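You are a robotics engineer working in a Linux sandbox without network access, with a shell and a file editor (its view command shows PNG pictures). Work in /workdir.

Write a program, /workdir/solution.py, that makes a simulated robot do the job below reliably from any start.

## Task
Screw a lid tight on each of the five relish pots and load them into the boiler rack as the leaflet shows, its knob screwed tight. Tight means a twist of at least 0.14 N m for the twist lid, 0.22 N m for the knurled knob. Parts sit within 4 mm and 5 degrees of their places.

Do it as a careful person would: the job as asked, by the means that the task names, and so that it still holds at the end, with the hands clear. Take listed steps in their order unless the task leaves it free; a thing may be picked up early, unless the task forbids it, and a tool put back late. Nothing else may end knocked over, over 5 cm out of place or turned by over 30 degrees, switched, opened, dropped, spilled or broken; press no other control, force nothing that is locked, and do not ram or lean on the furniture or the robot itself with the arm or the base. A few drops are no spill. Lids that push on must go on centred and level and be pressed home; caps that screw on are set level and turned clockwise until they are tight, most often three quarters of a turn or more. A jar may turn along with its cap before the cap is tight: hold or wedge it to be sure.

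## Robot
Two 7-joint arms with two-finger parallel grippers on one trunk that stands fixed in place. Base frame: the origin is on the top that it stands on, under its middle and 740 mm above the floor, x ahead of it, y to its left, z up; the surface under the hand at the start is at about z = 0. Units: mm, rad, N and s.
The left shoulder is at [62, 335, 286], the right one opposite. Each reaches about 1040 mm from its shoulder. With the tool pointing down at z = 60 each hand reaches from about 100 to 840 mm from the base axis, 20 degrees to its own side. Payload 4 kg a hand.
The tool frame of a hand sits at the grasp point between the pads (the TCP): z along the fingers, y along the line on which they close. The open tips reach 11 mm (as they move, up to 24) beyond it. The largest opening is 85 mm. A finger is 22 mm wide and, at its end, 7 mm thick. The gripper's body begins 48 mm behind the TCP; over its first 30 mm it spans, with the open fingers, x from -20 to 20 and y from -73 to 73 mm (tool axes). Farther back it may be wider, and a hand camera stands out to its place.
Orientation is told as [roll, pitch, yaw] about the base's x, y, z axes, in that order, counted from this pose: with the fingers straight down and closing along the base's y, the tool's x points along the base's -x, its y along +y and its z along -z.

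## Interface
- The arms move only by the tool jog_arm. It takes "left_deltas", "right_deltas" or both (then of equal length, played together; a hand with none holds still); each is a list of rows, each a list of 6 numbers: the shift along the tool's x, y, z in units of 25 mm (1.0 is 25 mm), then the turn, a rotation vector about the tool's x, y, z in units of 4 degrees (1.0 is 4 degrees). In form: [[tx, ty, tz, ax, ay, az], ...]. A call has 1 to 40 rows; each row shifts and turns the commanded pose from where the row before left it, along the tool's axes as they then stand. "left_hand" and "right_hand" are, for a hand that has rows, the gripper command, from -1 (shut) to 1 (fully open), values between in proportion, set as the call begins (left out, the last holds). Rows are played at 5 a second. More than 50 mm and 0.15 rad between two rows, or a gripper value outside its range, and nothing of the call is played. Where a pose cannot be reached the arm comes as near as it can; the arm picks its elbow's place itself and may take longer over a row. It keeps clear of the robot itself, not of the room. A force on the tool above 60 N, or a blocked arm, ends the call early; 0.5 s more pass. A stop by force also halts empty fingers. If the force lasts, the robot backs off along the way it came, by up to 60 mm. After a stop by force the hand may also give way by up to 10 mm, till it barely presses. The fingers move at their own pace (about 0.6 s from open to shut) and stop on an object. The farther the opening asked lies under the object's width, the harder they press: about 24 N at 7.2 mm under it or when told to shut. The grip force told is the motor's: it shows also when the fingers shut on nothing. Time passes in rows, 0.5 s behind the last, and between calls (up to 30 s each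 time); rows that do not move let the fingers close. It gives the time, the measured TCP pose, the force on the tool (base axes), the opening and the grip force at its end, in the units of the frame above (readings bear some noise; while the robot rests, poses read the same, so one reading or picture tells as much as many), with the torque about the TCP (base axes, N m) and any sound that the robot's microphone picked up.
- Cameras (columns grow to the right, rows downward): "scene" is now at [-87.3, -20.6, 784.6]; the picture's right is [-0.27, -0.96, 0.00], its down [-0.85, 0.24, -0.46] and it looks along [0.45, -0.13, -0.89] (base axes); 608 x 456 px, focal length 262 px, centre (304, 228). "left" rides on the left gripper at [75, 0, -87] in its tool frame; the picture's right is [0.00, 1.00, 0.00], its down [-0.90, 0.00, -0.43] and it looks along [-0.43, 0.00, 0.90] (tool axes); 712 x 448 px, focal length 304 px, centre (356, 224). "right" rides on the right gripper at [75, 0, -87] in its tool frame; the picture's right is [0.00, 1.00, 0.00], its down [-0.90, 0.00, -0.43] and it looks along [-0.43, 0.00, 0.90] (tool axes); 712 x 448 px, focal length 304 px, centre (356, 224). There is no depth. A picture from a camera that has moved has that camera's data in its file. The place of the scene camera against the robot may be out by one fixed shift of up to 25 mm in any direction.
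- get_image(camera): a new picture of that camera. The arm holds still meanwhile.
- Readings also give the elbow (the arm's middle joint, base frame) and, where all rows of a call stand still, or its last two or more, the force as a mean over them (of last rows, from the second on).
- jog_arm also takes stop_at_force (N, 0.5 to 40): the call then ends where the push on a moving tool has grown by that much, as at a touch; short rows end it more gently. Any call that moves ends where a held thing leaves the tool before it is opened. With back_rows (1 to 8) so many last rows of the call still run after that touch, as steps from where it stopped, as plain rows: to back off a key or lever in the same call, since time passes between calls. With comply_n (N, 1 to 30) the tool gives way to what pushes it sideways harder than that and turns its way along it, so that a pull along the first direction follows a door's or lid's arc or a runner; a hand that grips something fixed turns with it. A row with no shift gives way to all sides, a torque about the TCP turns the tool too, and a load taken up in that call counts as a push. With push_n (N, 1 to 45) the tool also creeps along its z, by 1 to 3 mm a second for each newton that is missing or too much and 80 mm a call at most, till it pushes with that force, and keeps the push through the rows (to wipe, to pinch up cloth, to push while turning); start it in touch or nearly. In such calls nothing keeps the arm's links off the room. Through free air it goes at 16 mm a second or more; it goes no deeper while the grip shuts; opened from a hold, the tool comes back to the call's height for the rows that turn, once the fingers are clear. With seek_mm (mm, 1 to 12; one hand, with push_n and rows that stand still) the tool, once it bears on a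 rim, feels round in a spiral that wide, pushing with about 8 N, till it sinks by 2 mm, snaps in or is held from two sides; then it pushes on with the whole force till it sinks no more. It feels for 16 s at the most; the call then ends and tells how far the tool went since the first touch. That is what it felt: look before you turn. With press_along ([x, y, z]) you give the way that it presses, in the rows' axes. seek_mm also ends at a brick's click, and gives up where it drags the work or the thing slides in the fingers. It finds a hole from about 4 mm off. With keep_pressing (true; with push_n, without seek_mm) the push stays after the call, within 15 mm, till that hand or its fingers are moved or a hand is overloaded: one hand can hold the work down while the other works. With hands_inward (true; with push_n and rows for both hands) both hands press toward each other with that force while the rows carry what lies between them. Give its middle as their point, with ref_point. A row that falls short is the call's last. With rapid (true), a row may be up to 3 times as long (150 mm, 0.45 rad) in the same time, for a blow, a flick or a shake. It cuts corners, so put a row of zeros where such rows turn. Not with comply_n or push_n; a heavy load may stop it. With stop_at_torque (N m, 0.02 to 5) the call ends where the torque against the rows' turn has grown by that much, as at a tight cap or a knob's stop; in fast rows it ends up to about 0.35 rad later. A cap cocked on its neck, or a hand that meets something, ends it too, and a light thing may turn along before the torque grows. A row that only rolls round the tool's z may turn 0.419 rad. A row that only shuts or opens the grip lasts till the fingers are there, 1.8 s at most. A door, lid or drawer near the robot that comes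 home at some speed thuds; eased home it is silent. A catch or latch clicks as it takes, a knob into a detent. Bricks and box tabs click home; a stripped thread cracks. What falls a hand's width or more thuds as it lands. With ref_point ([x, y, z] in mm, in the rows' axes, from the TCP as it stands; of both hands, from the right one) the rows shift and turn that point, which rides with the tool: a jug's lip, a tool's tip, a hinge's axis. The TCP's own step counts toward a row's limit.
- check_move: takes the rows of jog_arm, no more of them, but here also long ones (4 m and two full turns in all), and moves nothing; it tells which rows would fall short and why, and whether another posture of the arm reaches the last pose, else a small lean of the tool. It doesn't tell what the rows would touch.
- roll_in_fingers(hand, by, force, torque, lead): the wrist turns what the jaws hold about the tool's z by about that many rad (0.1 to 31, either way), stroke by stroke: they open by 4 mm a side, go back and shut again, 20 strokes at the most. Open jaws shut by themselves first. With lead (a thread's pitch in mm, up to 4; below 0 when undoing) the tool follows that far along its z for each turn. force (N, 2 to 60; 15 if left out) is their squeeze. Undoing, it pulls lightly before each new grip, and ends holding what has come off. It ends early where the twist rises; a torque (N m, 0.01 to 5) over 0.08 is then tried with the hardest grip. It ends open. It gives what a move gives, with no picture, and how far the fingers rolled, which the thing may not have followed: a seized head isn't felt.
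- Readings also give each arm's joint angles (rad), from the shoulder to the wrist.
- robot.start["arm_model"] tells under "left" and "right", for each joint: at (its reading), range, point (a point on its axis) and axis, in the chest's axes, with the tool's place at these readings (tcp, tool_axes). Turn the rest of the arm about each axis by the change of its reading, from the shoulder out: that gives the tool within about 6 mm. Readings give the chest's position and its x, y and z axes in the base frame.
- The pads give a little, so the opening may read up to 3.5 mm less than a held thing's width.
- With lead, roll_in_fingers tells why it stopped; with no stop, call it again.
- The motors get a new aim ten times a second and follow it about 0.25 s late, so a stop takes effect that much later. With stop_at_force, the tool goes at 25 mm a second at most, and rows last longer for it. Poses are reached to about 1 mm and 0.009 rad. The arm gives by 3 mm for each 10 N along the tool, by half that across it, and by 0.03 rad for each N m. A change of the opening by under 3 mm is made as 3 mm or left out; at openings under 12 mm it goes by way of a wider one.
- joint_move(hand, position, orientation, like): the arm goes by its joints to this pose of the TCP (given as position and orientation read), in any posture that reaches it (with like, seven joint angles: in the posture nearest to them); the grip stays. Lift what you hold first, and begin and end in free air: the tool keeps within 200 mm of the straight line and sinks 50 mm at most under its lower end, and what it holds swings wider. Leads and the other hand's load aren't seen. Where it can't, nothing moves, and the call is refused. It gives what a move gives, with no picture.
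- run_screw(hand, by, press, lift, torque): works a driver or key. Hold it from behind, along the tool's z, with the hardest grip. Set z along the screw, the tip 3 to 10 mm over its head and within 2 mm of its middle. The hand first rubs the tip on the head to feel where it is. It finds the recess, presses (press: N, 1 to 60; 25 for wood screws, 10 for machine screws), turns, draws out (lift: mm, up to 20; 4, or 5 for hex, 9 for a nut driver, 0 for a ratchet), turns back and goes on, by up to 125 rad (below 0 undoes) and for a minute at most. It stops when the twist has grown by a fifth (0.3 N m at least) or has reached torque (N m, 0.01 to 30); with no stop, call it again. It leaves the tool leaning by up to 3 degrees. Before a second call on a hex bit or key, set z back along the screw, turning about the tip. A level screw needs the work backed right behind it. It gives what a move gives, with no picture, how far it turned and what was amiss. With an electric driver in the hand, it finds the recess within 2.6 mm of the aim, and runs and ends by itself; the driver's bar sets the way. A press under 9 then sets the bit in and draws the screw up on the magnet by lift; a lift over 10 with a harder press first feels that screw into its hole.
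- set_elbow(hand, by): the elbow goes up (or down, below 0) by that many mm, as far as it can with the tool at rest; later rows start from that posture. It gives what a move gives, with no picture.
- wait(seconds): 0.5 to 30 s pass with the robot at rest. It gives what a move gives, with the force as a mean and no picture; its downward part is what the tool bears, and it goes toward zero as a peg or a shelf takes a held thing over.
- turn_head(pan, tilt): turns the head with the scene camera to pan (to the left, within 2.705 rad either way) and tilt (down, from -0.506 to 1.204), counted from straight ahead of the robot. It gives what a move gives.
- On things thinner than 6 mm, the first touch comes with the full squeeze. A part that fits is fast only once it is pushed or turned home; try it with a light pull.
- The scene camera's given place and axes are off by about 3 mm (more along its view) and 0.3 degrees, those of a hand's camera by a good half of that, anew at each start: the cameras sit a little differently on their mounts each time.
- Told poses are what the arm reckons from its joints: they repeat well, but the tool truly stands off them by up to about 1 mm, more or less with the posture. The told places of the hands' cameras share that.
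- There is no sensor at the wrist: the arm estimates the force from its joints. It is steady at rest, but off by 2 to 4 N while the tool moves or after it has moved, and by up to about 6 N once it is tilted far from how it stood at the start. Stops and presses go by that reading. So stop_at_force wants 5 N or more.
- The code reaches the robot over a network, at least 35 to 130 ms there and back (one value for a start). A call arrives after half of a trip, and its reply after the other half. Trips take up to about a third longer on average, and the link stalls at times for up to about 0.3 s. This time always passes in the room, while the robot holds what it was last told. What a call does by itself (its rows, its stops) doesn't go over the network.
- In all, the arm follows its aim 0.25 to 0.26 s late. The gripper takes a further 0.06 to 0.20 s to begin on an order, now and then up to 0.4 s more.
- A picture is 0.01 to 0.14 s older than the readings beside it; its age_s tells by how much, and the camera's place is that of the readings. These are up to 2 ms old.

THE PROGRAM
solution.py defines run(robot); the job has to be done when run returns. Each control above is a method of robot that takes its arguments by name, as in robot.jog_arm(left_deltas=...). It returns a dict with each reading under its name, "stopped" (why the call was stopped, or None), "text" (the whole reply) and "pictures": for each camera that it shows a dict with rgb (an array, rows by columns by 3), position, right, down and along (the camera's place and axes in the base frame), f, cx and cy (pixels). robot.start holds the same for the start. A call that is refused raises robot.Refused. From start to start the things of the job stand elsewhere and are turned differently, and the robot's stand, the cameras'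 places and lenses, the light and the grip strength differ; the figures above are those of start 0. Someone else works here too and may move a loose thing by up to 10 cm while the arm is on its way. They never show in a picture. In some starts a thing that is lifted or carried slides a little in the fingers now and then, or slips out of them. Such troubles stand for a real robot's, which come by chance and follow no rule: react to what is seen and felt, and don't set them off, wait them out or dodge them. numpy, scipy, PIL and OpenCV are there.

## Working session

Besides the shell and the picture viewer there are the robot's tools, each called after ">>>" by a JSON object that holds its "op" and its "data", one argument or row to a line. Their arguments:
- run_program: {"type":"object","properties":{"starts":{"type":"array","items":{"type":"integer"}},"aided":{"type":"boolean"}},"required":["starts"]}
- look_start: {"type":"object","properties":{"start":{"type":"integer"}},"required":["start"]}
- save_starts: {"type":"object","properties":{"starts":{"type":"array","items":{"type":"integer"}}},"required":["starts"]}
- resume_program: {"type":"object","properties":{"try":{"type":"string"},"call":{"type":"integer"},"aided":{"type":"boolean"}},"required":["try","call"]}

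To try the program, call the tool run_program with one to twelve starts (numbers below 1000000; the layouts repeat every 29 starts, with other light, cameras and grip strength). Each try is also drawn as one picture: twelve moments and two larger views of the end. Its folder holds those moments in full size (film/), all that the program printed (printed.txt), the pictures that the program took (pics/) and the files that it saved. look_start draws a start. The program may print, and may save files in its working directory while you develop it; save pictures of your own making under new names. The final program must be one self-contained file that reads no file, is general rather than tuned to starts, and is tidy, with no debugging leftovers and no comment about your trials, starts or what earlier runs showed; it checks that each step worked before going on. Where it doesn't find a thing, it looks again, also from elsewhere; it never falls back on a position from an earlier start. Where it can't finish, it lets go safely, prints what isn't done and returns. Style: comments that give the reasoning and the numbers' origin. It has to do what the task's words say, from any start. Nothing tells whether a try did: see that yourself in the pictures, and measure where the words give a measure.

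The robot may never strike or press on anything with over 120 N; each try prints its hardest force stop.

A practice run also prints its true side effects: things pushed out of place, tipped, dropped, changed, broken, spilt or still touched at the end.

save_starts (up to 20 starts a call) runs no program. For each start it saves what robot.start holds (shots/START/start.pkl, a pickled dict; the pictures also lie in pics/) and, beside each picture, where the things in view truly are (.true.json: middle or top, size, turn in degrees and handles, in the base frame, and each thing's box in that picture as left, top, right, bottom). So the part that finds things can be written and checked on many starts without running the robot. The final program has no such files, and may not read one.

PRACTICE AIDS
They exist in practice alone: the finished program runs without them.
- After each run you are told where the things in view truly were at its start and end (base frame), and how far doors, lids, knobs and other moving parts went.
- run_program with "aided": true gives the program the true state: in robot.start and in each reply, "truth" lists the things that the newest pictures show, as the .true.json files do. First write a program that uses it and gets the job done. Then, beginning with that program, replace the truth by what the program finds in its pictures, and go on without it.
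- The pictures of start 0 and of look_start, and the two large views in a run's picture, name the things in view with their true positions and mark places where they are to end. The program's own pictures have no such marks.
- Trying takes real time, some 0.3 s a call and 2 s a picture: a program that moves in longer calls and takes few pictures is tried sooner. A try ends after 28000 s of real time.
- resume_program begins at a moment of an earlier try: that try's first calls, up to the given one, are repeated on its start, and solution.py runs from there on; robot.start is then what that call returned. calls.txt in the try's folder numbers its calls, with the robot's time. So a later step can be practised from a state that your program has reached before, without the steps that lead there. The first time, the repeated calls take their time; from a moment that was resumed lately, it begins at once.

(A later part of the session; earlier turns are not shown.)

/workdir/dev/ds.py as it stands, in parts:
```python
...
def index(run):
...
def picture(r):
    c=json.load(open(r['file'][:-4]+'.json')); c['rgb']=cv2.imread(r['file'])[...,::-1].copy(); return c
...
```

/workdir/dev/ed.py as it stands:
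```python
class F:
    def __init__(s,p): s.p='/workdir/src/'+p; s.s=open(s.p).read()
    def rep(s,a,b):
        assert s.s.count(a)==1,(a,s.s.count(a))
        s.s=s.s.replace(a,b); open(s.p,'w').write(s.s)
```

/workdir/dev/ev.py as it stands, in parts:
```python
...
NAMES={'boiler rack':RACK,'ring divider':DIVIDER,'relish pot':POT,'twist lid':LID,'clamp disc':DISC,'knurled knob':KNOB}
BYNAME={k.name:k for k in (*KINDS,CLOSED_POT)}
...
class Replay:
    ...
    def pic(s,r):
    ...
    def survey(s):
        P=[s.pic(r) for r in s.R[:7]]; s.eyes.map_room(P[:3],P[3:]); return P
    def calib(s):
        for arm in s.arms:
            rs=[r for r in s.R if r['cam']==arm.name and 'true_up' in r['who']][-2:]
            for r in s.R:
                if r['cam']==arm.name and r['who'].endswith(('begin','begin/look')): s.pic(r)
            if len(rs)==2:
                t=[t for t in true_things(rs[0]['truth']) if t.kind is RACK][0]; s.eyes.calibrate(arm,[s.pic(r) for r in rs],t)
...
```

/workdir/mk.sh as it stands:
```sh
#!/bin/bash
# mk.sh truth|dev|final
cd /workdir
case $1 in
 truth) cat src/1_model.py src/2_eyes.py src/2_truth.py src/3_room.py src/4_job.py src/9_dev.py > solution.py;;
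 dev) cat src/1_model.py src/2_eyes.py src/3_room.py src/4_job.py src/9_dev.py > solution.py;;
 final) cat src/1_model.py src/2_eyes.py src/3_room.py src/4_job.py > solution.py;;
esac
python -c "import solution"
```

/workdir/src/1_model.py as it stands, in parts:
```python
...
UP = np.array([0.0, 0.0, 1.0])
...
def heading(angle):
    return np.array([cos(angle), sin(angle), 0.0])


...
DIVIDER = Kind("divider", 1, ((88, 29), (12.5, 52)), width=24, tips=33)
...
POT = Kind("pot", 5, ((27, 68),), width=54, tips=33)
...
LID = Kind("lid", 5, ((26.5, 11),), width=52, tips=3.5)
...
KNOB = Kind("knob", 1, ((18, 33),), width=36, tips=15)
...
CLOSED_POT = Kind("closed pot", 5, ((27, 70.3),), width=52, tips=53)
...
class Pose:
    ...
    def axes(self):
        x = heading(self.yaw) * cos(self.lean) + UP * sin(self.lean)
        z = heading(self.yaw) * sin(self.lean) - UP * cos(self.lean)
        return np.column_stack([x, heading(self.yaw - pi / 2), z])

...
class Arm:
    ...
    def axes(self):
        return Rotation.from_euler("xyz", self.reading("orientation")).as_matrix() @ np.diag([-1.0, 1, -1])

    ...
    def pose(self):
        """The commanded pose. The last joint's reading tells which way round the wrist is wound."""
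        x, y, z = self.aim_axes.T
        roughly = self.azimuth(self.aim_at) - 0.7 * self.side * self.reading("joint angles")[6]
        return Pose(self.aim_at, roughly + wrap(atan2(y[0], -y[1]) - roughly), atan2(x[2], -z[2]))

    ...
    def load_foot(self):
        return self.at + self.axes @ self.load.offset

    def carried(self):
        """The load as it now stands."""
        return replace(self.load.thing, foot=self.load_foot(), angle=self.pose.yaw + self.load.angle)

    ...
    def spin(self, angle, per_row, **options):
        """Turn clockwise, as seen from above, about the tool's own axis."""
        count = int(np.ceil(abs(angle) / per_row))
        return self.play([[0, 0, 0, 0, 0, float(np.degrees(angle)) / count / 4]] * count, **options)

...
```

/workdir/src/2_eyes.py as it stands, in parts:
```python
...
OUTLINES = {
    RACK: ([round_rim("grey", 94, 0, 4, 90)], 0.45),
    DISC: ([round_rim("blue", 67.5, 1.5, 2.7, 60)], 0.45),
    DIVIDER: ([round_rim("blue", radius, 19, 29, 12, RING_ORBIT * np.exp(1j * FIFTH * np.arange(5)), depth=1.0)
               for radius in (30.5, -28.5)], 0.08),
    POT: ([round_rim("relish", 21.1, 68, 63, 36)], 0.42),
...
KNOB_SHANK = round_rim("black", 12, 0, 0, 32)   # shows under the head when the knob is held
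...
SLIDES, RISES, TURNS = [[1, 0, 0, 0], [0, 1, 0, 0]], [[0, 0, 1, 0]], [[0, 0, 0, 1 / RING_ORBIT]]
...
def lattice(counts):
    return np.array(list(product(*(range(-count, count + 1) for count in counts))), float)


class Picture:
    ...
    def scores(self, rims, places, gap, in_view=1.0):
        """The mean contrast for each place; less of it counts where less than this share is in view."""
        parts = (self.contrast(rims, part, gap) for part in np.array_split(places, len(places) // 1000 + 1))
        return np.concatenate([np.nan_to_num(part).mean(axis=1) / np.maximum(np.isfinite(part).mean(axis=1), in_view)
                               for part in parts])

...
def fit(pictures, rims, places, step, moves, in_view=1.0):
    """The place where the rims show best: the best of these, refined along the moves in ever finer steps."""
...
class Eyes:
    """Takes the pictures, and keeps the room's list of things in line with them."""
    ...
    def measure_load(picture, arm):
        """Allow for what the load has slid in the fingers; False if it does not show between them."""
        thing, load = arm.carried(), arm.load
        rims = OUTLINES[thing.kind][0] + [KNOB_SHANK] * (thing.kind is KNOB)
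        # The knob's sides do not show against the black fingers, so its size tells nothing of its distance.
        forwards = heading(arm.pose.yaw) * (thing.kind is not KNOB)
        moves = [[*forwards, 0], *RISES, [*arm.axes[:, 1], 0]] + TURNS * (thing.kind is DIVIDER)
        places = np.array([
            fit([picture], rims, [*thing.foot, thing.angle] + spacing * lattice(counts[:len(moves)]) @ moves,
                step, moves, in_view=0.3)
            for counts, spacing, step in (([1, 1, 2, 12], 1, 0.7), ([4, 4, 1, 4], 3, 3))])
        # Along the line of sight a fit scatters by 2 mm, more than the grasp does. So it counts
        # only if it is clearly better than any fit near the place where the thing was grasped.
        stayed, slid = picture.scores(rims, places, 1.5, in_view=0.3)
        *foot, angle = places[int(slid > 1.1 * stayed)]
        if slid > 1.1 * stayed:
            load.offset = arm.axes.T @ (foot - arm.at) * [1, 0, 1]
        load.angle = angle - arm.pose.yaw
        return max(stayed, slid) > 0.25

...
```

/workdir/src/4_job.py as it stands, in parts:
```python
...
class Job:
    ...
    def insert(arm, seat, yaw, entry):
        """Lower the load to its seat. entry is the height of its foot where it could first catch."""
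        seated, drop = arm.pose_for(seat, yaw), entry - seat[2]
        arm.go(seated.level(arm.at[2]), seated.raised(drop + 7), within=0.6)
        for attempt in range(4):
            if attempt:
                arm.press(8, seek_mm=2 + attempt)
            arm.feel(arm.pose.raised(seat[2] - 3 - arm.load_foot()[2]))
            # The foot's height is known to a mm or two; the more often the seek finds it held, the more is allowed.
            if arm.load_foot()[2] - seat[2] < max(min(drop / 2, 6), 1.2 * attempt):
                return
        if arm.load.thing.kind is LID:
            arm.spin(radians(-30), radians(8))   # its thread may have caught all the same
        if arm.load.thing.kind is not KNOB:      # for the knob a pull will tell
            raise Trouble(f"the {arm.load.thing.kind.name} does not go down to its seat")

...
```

```bash
cd /workdir && cat > dev/ml2.py <<'EOF'
import sys; sys.path.insert(0,'/workdir/dev')
from ev import *
import collections,pickle,json
from PIL import Image
def m2(picture, arm, thr=1.1, span=12):
    thing, load = arm.carried(), arm.load
    rims = OUTLINES[thing.kind][0] + [KNOB_SHANK] * (thing.kind is KNOB)
    always = [[*arm.axes[:, 1], 0]] + TURNS * (thing.kind is DIVIDER)
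    forwards=[[*heading(arm.pose.yaw), 0]]
    def best(ways, counts, spacing, step):
        moves=ways+always
        return fit([picture], rims, [*thing.foot, thing.angle] + spacing * lattice((counts+([2,12] if spacing==1 else [1,6]))[:len(moves)]) @ moves, step, moves, in_view=0.3)
    near=best(RISES+forwards*(thing.kind is not KNOB),[1]+[1]*(thing.kind is not KNOB),1,0.7)
    places=np.array([near,best(RISES,[6],2,2)]+[best(forwards,[4],2,2)]*(thing.kind is not KNOB))
    sc=picture.scores(rims, places, 1.5, in_view=0.3)
    i=(sc*[thr,1,1][:len(sc)]).argmax()
    if i: load.offset = arm.axes.T @ (places[i][:3] - arm.at) * [1, 0, 1]
    return sc.max()>0.25
M={'old':Eyes.measure_load,'two':m2,'two1.05':lambda p,a:m2(p,a,1.05)}
res=collections.defaultdict(list)
for run in sys.argv[2:]:
    X=Replay(run); X.survey(); X.calib()
    for r in X.R:
        if not r['load'] or 'turn_up' in r['who'] or 'recover' in r['who']: continue
        k=BYNAME[r['load']['kind']]; p=X.pic(r); arm=X.arm; exp=arm.load_foot()
        T=[t for t in r['truth'] if NAMES.get(t['name']) is (POT if k is CLOSED_POT else k)]
        if not T: continue
        t=min(T,key=lambda t:np.linalg.norm(np.array(t['centre'])-exp-UP*k.height/2))
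        c=np.array(t['centre'],float)-UP*t['size'][2]/2
        if k is DIVIDER: c-=6.3*heading(radians(t['yaw']-90))
        if np.linalg.norm(c-exp)>10: continue
        fw=heading(arm.pose.yaw); o0=arm.load.offset.copy()
        for df,dz in((0,0),(0,4),(0,8),(3,0),(-3,0)):
            for name,m in M.items():
                arm.load.offset=o0+arm.axes.T@(df*fw+dz*UP); ok=m(p,arm); e=arm.load_foot()-c
                res[k.name,df,dz,name].append((e@fw,e[2],ok,run,r['n']))
pickle.dump(dict(res),open(sys.argv[1],'wb'))
EOF
export OMP_NUM_THREADS=1 OPENBLAS_NUM_THREADS=1
(timeout 560 python dev/ml2.py /tmp/a.pk 040_start20{0,1,2,3,4,5} > /tmp/o1 2>&1 & timeout 560 python dev/ml2.py /tmp/b.pk 040_start2{06,07,08,09,10,11} >/tmp/o2 2>&1; wait); tail -3 /tmp/o1 /tmp/o2
cat > dev/ml2r.py <<'EOF'
import pickle,numpy as np,collections
R=collections.defaultdict(list)
for f in('/tmp/a.pk','/tmp/b.pk'):
    for k,v in pickle.load(open(f,'rb')).items(): R[k]+=v
names=list(dict.fromkeys(k[3] for k in R))
for key in dict.fromkeys(k[:3] for k in sorted(R)):
    s='%-11s %2d %d n=%3d'%(*key,len(R[(*key,names[0])]))
    for n in names:
        a=np.array([x[:3] for x in R[(*key,n)]],float)
        s+=' | %s fw %.1f/%.1f z %.1f/%.1f %s'%(n,np.sqrt((a[:,0]**2).mean()),abs(a[:,0]).max(),np.sqrt((a[:,1]**2).mean()),abs(a[:,1]).max(),'' if a[:,2].all() else 'MISS%d'%(a[:,2]==0).sum())
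    print(s)
EOF
python dev/ml2r.py
```

```text
closed pot  -3 0 n=110 | old fw 2.7/4.8 z 0.9/2.6  | two fw 2.7/4.8 z 0.5/1.7  | two1.05 fw 2.5/4.8 z 0.5/1.7 
closed pot   0 0 n=110 | old fw 1.2/3.8 z 0.5/1.7  | two fw 1.2/3.8 z 0.5/1.7  | two1.05 fw 1.2/3.8 z 0.5/1.7 
closed pot   0 4 n=110 | old fw 1.0/3.0 z 1.9/4.4  | two fw 1.2/3.8 z 2.2/4.4  | two1.05 fw 1.2/3.8 z 2.0/4.4 
closed pot   0 8 n=110 | old fw 1.0/3.2 z 1.2/3.5  | two fw 1.2/3.8 z 1.6/4.4  | two1.05 fw 1.2/3.8 z 1.6/4.4 
closed pot   3 0 n=110 | old fw 2.2/4.1 z 0.8/3.2  | two fw 2.2/4.1 z 0.5/1.7  | two1.05 fw 2.0/4.1 z 0.5/1.7 
disc        -3 0 n= 13 | old fw 2.1/3.8 z 0.6/1.2  | two fw 2.1/3.8 z 0.5/0.7  | two1.05 fw 1.8/3.5 z 0.5/0.7 
disc         0 0 n= 13 | old fw 1.3/2.2 z 0.5/0.7  | two fw 1.3/2.2 z 0.5/0.7  | two1.05 fw 1.3/2.2 z 0.5/0.7 
disc         0 4 n= 13 | old fw 0.8/1.8 z 1.7/4.5  | two fw 1.3/2.2 z 2.8/4.5  | two1.05 fw 1.3/2.2 z 2.6/4.5 
disc         0 8 n= 13 | old fw 0.8/1.8 z 1.1/1.9  | two fw 1.3/2.2 z 3.1/7.5  | two1.05 fw 1.3/2.2 z 2.4/7.5 
disc         3 0 n= 13 | old fw 2.0/4.6 z 1.0/1.8  | two fw 1.9/4.6 z 0.5/0.7  | two1.05 fw 1.9/4.6 z 0.5/0.7 
divider     -3 0 n= 14 | old fw 1.4/3.2 z 1.8/2.9  | two fw 2.1/5.4 z 1.3/4.6  | two1.05 fw 1.3/3.2 z 1.3/4.6 
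divider      0 0 n= 14 | old fw 1.2/2.4 z 0.5/1.8  | two fw 1.2/2.4 z 0.6/2.1  | two1.05 fw 1.2/2.4 z 0.6/2.1 
divider      0 4 n= 14 | old fw 0.8/1.9 z 1.9/3.2  | two fw 1.2/2.4 z 2.1/3.4  | two1.05 fw 1.2/2.4 z 2.1/3.4 
divider      0 8 n= 14 | old fw 0.8/1.9 z 1.9/3.0  | two fw 1.2/2.4 z 2.1/3.4  | two1.05 fw 1.2/2.4 z 2.1/3.4 
divider      3 0 n= 14 | old fw 1.7/3.0 z 0.9/1.8  | two fw 1.9/3.3 z 1.3/4.6  | two1.05 fw 1.9/3.3 z 1.3/4.6 
knob        -3 0 n= 11 | old fw 3.0/4.0 z 5.4/9.9  | two fw 3.0/4.0 z 4.8/9.3  | two1.05 fw 3.0/4.0 z 5.1/9.3 
knob         0 0 n= 11 | old fw 0.9/2.1 z 1.1/3.6  | two fw 0.9/2.1 z 0.4/0.8  | two1.05 fw 0.9/2.1 z 1.1/3.5 
knob         0 4 n= 11 | old fw 0.9/2.1 z 2.2/3.6  | two fw 0.9/2.1 z 2.1/3.6  | two1.05 fw 0.9/2.1 z 2.1/3.6 
knob         0 8 n= 11 | old fw 0.9/2.1 z 1.7/3.5  | two fw 0.9/2.1 z 1.7/3.5  | two1.05 fw 0.9/2.1 z 1.7/3.5 
knob         3 0 n= 11 | old fw 3.3/5.1 z 3.8/8.2  | two fw 3.3/5.1 z 3.9/8.2  | two1.05 fw 3.3/5.1 z 3.9/8.2 
lid         -3 0 n= 67 | old fw 2.6/5.3 z 1.0/3.7 MISS1 | two fw 2.7/5.3 z 0.6/4.0 MISS1 | two1.05 fw 2.6/5.3 z 0.6/4.0 MISS1
lid          0 0 n= 67 | old fw 1.0/3.2 z 0.6/3.7 MISS1 | two fw 0.9/2.4 z 0.5/2.5 MISS1 | two1.05 fw 0.9/2.4 z 0.5/2.5 MISS1
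lid          0 4 n= 67 | old fw 1.1/3.0 z 2.1/4.4 MISS1 | two fw 0.9/2.4 z 2.3/4.4 MISS1 | two1.05 fw 0.9/2.4 z 2.1/4.4 MISS1
lid          0 8 n= 67 | old fw 1.1/3.6 z 1.6/7.3 MISS1 | two fw 0.9/2.4 z 2.0/7.4 MISS1 | two1.05 fw 0.9/2.4 z 2.0/7.4 MISS1
lid          3 0 n= 67 | old fw 2.3/4.6 z 1.0/3.7 MISS1 | two fw 2.4/4.6 z 0.5/2.5 MISS1 | two1.05 fw 2.3/4.0 z 0.5/2.5 MISS1
pot         -3 0 n= 62 | old fw 2.9/4.9 z 0.8/2.8 MISS1 | two fw 2.7/4.9 z 0.5/2.9 MISS1 | two1.05 fw 2.7/4.9 z 0.5/2.9 MISS1
pot          0 0 n= 62 | old fw 0.9/1.9 z 0.7/3.6 MISS1 | two fw 0.9/2.0 z 0.4/0.9 MISS1 | two1.05 fw 0.9/2.0 z 0.4/0.9 MISS1
pot          0 4 n= 62 | old fw 1.7/3.8 z 2.1/4.4 MISS1 | two fw 0.9/2.0 z 2.0/4.4 MISS1 | two1.05 fw 0.9/2.0 z 1.5/4.2 MISS1
pot          0 8 n= 62 | old fw 1.7/4.4 z 1.9/7.7 MISS1 | two fw 0.9/2.0 z 1.5/7.7 MISS1 | two1.05 fw 0.9/2.0 z 1.5/7.7 MISS1
pot          3 0 n= 62 | old fw 2.6/4.6 z 1.2/3.6 MISS1 | two fw 2.6/5.0 z 0.5/3.2 MISS1 | two1.05 fw 2.4/5.0 z 0.5/3.2 MISS1tail: option used in invalid context -- 3
```

```bash
cd /workdir && cat > /tmp/e3.py <<'EOF'
import sys; sys.path.insert(0,'/workdir/dev')
from ed import F
f=F('2_eyes.py')
a=f.s.index("        # The knob's sides do not show against the black fingers"); b=f.s.index("        stayed, slid = picture.scores")
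f.rep(f.s[a:b],'''        # It slides straight down, or was grasped a little ahead or behind. Both at once would be along the
        # line of sight, where only its size tells, and that is spoilt by a like colour behind it.
        # The knob's sides do not even show against the black fingers.
        forwards = [[*heading(arm.pose.yaw) * (thing.kind is not KNOB), 0]]
        near, far = lattice([1, 1]) @ (forwards + RISES), np.vstack([lattice([6]) @ forwards, lattice([12]) @ RISES])
        besides = [[*arm.axes[:, 1], 0]] + TURNS * (thing.kind is DIVIDER)
        firsts = [*thing.foot, thing.angle] + lattice([2, 12][:len(besides)]) @ besides
        places = np.array([fit([picture], rims, np.vstack(firsts + shifts[:, None]), 0.7, forwards + RISES + besides,
                               in_view=0.3) for shifts in (near, far)])
        # A fit scatters by 2 mm, more than the grasp does. So it counts only if it is clearly
        # better than any fit near the place where the thing was grasped.
''')
EOF
python /tmp/e3.py; sed -n '/def measure_load/,/return max/p' src/2_eyes.py; python dev/one.py | tail -4
sed -i "s/^M={.*/M={'cross':Eyes.measure_load}/" dev/ml2.py
export OMP_NUM_THREADS=1 OPENBLAS_NUM_THREADS=1
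(timeout 560 python dev/ml2.py /tmp/a.pk 040_start20{0,1,2,3,4,5} > /tmp/o1 2>&1 & timeout 560 python dev/ml2.py /tmp/b.pk 040_start2{06,07,08,09,10,11} >/tmp/o2 2>&1; wait); cat /tmp/o1 /tmp/o2 | tail -5; python dev/ml2r.py
```

```text
    def measure_load(picture, arm):
        """Allow for what the load has slid in the fingers; False if it does not show between them."""
        thing, load = arm.carried(), arm.load
        rims = OUTLINES[thing.kind][0] + [KNOB_SHANK] * (thing.kind is KNOB)
        # It slides straight down, or was grasped a little ahead or behind. Both at once would be along the
        # line of sight, where only its size tells, and that is spoilt by a like colour behind it.
        # The knob's sides do not even show against the black fingers.
        forwards = [[*heading(arm.pose.yaw) * (thing.kind is not KNOB), 0]]
        near, far = lattice([1, 1]) @ (forwards + RISES), np.vstack([lattice([6]) @ forwards, lattice([12]) @ RISES])
        besides = [[*arm.axes[:, 1], 0]] + TURNS * (thing.kind is DIVIDER)
        firsts = [*thing.foot, thing.angle] + lattice([2, 12][:len(besides)]) @ besides
        places = np.array([fit([picture], rims, np.vstack(firsts + shifts[:, None]), 0.7, forwards + RISES + besides,
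                               in_view=0.3) for shifts in (near, far)])
        # A fit scatters by 2 mm, more than the grasp does. So it counts only if it is clearly
        # better than any fit near the place where the thing was grasped.
        stayed, slid = picture.scores(rims, places, 1.5, in_view=0.3)
        *foot, angle = places[int(slid > 1.1 * stayed)]
        if slid > 1.1 * stayed:
            load.offset = arm.axes.T @ (foot - arm.at) * [1, 0, 1]
        load.angle = angle - arm.pose.yaw
        return max(stayed, slid) > 0.25
dev True [0. 0. 0.] [0.76657337 0.76657337]
True [529.625  97.25    4.   ]
final True [0. 0. 0.] [0.78947367 0.78947367]
True [530.375  97.875   4.   ]
closed pot  -3 0 n=110 | cross fw 2.7/6.4 z 1.0/7.3 
closed pot   0 0 n=110 | cross fw 1.2/3.8 z 0.5/1.7 
closed pot   0 4 n=110 | cross fw 1.0/2.8 z 2.1/6.8 
closed pot   0 8 n=110 | cross fw 1.0/2.8 z 1.5/7.8 
closed pot   3 0 n=110 | cross fw 2.2/4.1 z 0.6/1.8 
disc        -3 0 n= 13 | cross fw 2.1/3.8 z 0.6/1.0 
disc         0 0 n= 13 | cross fw 1.3/2.2 z 0.5/0.7 
disc         0 4 n= 13 | cross fw 1.1/2.2 z 2.3/4.5 
disc         0 8 n= 13 | cross fw 1.0/2.2 z 2.5/7.5 
disc         3 0 n= 13 | cross fw 1.9/4.6 z 0.8/1.5 
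divider     -3 0 n= 14 | cross fw 1.4/3.2 z 1.3/3.6 
divider      0 0 n= 14 | cross fw 1.2/2.4 z 0.6/1.9 
divider      0 4 n= 14 | cross fw 0.8/2.1 z 2.0/3.1 
divider      0 8 n= 14 | cross fw 0.8/2.1 z 1.9/3.1 
divider      3 0 n= 14 | cross fw 1.7/3.0 z 1.4/4.6 
knob        -3 0 n= 11 | cross fw 3.0/4.0 z 5.7/9.8 MISS1
knob         0 0 n= 11 | cross fw 0.9/2.1 z 0.4/0.8 
knob         0 4 n= 11 | cross fw 0.9/2.1 z 2.2/3.6 
knob         0 8 n= 11 | cross fw 0.9/2.1 z 1.7/3.6 
knob         3 0 n= 11 | cross fw 3.3/5.1 z 4.5/8.3 
lid         -3 0 n= 67 | cross fw 2.7/5.3 z 1.1/6.7 MISS1
lid          0 0 n= 67 | cross fw 0.9/2.4 z 0.5/2.5 MISS1
lid          0 4 n= 67 | cross fw 0.8/1.9 z 2.1/4.4 MISS1
lid          0 8 n= 67 | cross fw 0.8/1.9 z 1.8/7.4 MISS1
lid          3 0 n= 67 | cross fw 2.3/4.6 z 0.6/2.5 MISS1
pot         -3 0 n= 62 | cross fw 2.7/4.9 z 0.6/2.6 MISS1
pot          0 0 n= 62 | cross fw 0.8/1.9 z 0.4/0.8 MISS1
pot          0 4 n= 62 | cross fw 0.8/2.0 z 1.7/4.2 MISS1
pot          0 8 n= 62 | cross fw 0.9/2.0 z 1.5/7.7 MISS1
pot          3 0 n= 62 | cross fw 2.6/5.0 z 0.7/3.2 MISS1
```

```bash
cd /workdir && cat > /tmp/e4.py <<'EOF'
import sys; sys.path.insert(0,'/workdir/dev')
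from ed import F
f=F('2_eyes.py')
f.rep('''        near, far = lattice([1, 1]) @ (forwards + RISES), np.vstack([lattice([6]) @ forwards, lattice([12]) @ RISES])
''','''        near = lattice([1, 1]) @ (forwards + RISES)
        far = np.vstack([lattice([6]) @ forwards, (lattice([6]) - 6) @ RISES])
''')
f=F('4_job.py')
f.rep('''        if arm.load.thing.kind is LID:
            arm.spin(radians(-30), radians(8))   # its thread may have caught all the same
        if arm.load.thing.kind is not KNOB:      # for the knob a pull will tell
            raise''','''        # A thread may have caught all the same, and would drag the rest along: a pull after turning will tell.
        if arm.load.thing.kind not in (LID, KNOB):
            raise''')
EOF
python /tmp/e4.py; ./mk.sh dev; grep -B0 "left the tool" runs/0[2-4]*/log.txt | grep STOP | grep -v "04[1-8]_\|03[1-9]_" | sed -E 's/ F \[.*STOP/ /; s/the held thing.*//' | cut -c1-170 | head -40
```

```text
runs/021_start20/log.txt:520 911.7 r  _knob/fetch/search/travel/take_way dz70 a-10  [480.2, -254.0, 346.0]  stopped in row 9 (right hand): 
runs/021_start20/log.txt:544 953.5 r  _knob/fetch/search/travel/take_way dz70 a-10  [473.6, -254.9, 330.1]  stopped in row 8 (right hand): 
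runs/021_start27/log.txt:232 449.6 l  tighten_lid/lift_out/go dz-98 a0  [221.5, -10.0, 215.4]  stopped in row 6 (left hand): 
runs/024_start11/log.txt:308 536.1 l  pot/seat_pot/bring/travel/take_way dz-122 a102  [253.8, 163.9, 175.4]  stopped in row 5 (left hand): 
runs/024_start27/log.txt:366 711.7 l  lift_out/go dz-98 a-0  [314.6, -52.8, 215.2]  stopped in row 6 (left hand): 
runs/026_start121/log.txt:464 808.0 l  set_lid/bring/travel/take_way dz-166 a-115  [255.3, -26.2, 194.4]  stopped in row 19 (left hand): 
runs/026_start130/log.txt:102 205.4 l  seat_pot/bring/travel/take_way dz-122 a58  [600.1, -17.1, 175.3]  stopped in row 5 (left hand): 
runs/026_start131/log.txt:48 101.2 r  set_divider/bring/travel/take_way dz-118 a-59  [375.3, -282.5, 191.5]  stopped in row 8 (right hand): 
runs/028_start136/log.txt:569 937.4 l  isc/fetch/put_down/travel/take_way dz-241 a-4  [890.6, 21.2, 129.0]  stopped in row 4 (left hand): 
runs/028_start138/log.txt:421 760.3 r  set_lid/bring/travel/take_way dz-166 a-43  [319.6, 80.9, 184.8]  stopped in row 12 (right hand): 
runs/028_start140/log.txt:336 531.4 l  tighten_lid/twist_lid/spin dz0 a3  [456.7, 208.2, 237.6]  stopped in row 1 (left hand): 
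runs/028_start141/log.txt:46 95.0 r  der/fetch/put_down/travel/take_way dz-135 a-99  [700.0, -69.8, 195.5]  stopped in row 11 (right hand): 
runs/028_start141/log.txt:528 877.7 r  lift_out/go dz-98 a0  [513.8, -71.3, 190.5]  stopped in row 4 (right hand): 
runs/028_start141/log.txt:608 1003.6 l  nob/fetch/put_down/travel/take_way dz-30 a6  [665.7, 73.4, 176.8]  stopped in row 8 (left hand): 
runs/028_start142/log.txt:295 565.3 r  lift_out/go dz-40 a-0  [245.3, 179.3, 117.4]  stopped in row 6 (right hand): 
runs/030_start122/log.txt:155 275.5 l  seat_pot/bring/travel/take_way dz-122 a15  [660.8, 313.4, 169.0]  stopped in row 5 (left hand): 
runs/030_start122/log.txt:399 667.6 l  lift_out/go dz-40 a0  [533.8, 188.8, 117.7]  stopped in row 7 (left hand): 
runs/040_start202/log.txt:112 216.1 r  seat_pot/bring/travel/take_way dz-122 a94  [262.0, -30.6, 187.9]  stopped in row 6 (right hand): 
runs/040_start211/log.txt:418 742.8 r  lid/fetch/put_down/travel/take_way dz-27 a-61  [243.4, -429.2, 118.5]  stopped in row 4 (right hand): 
```

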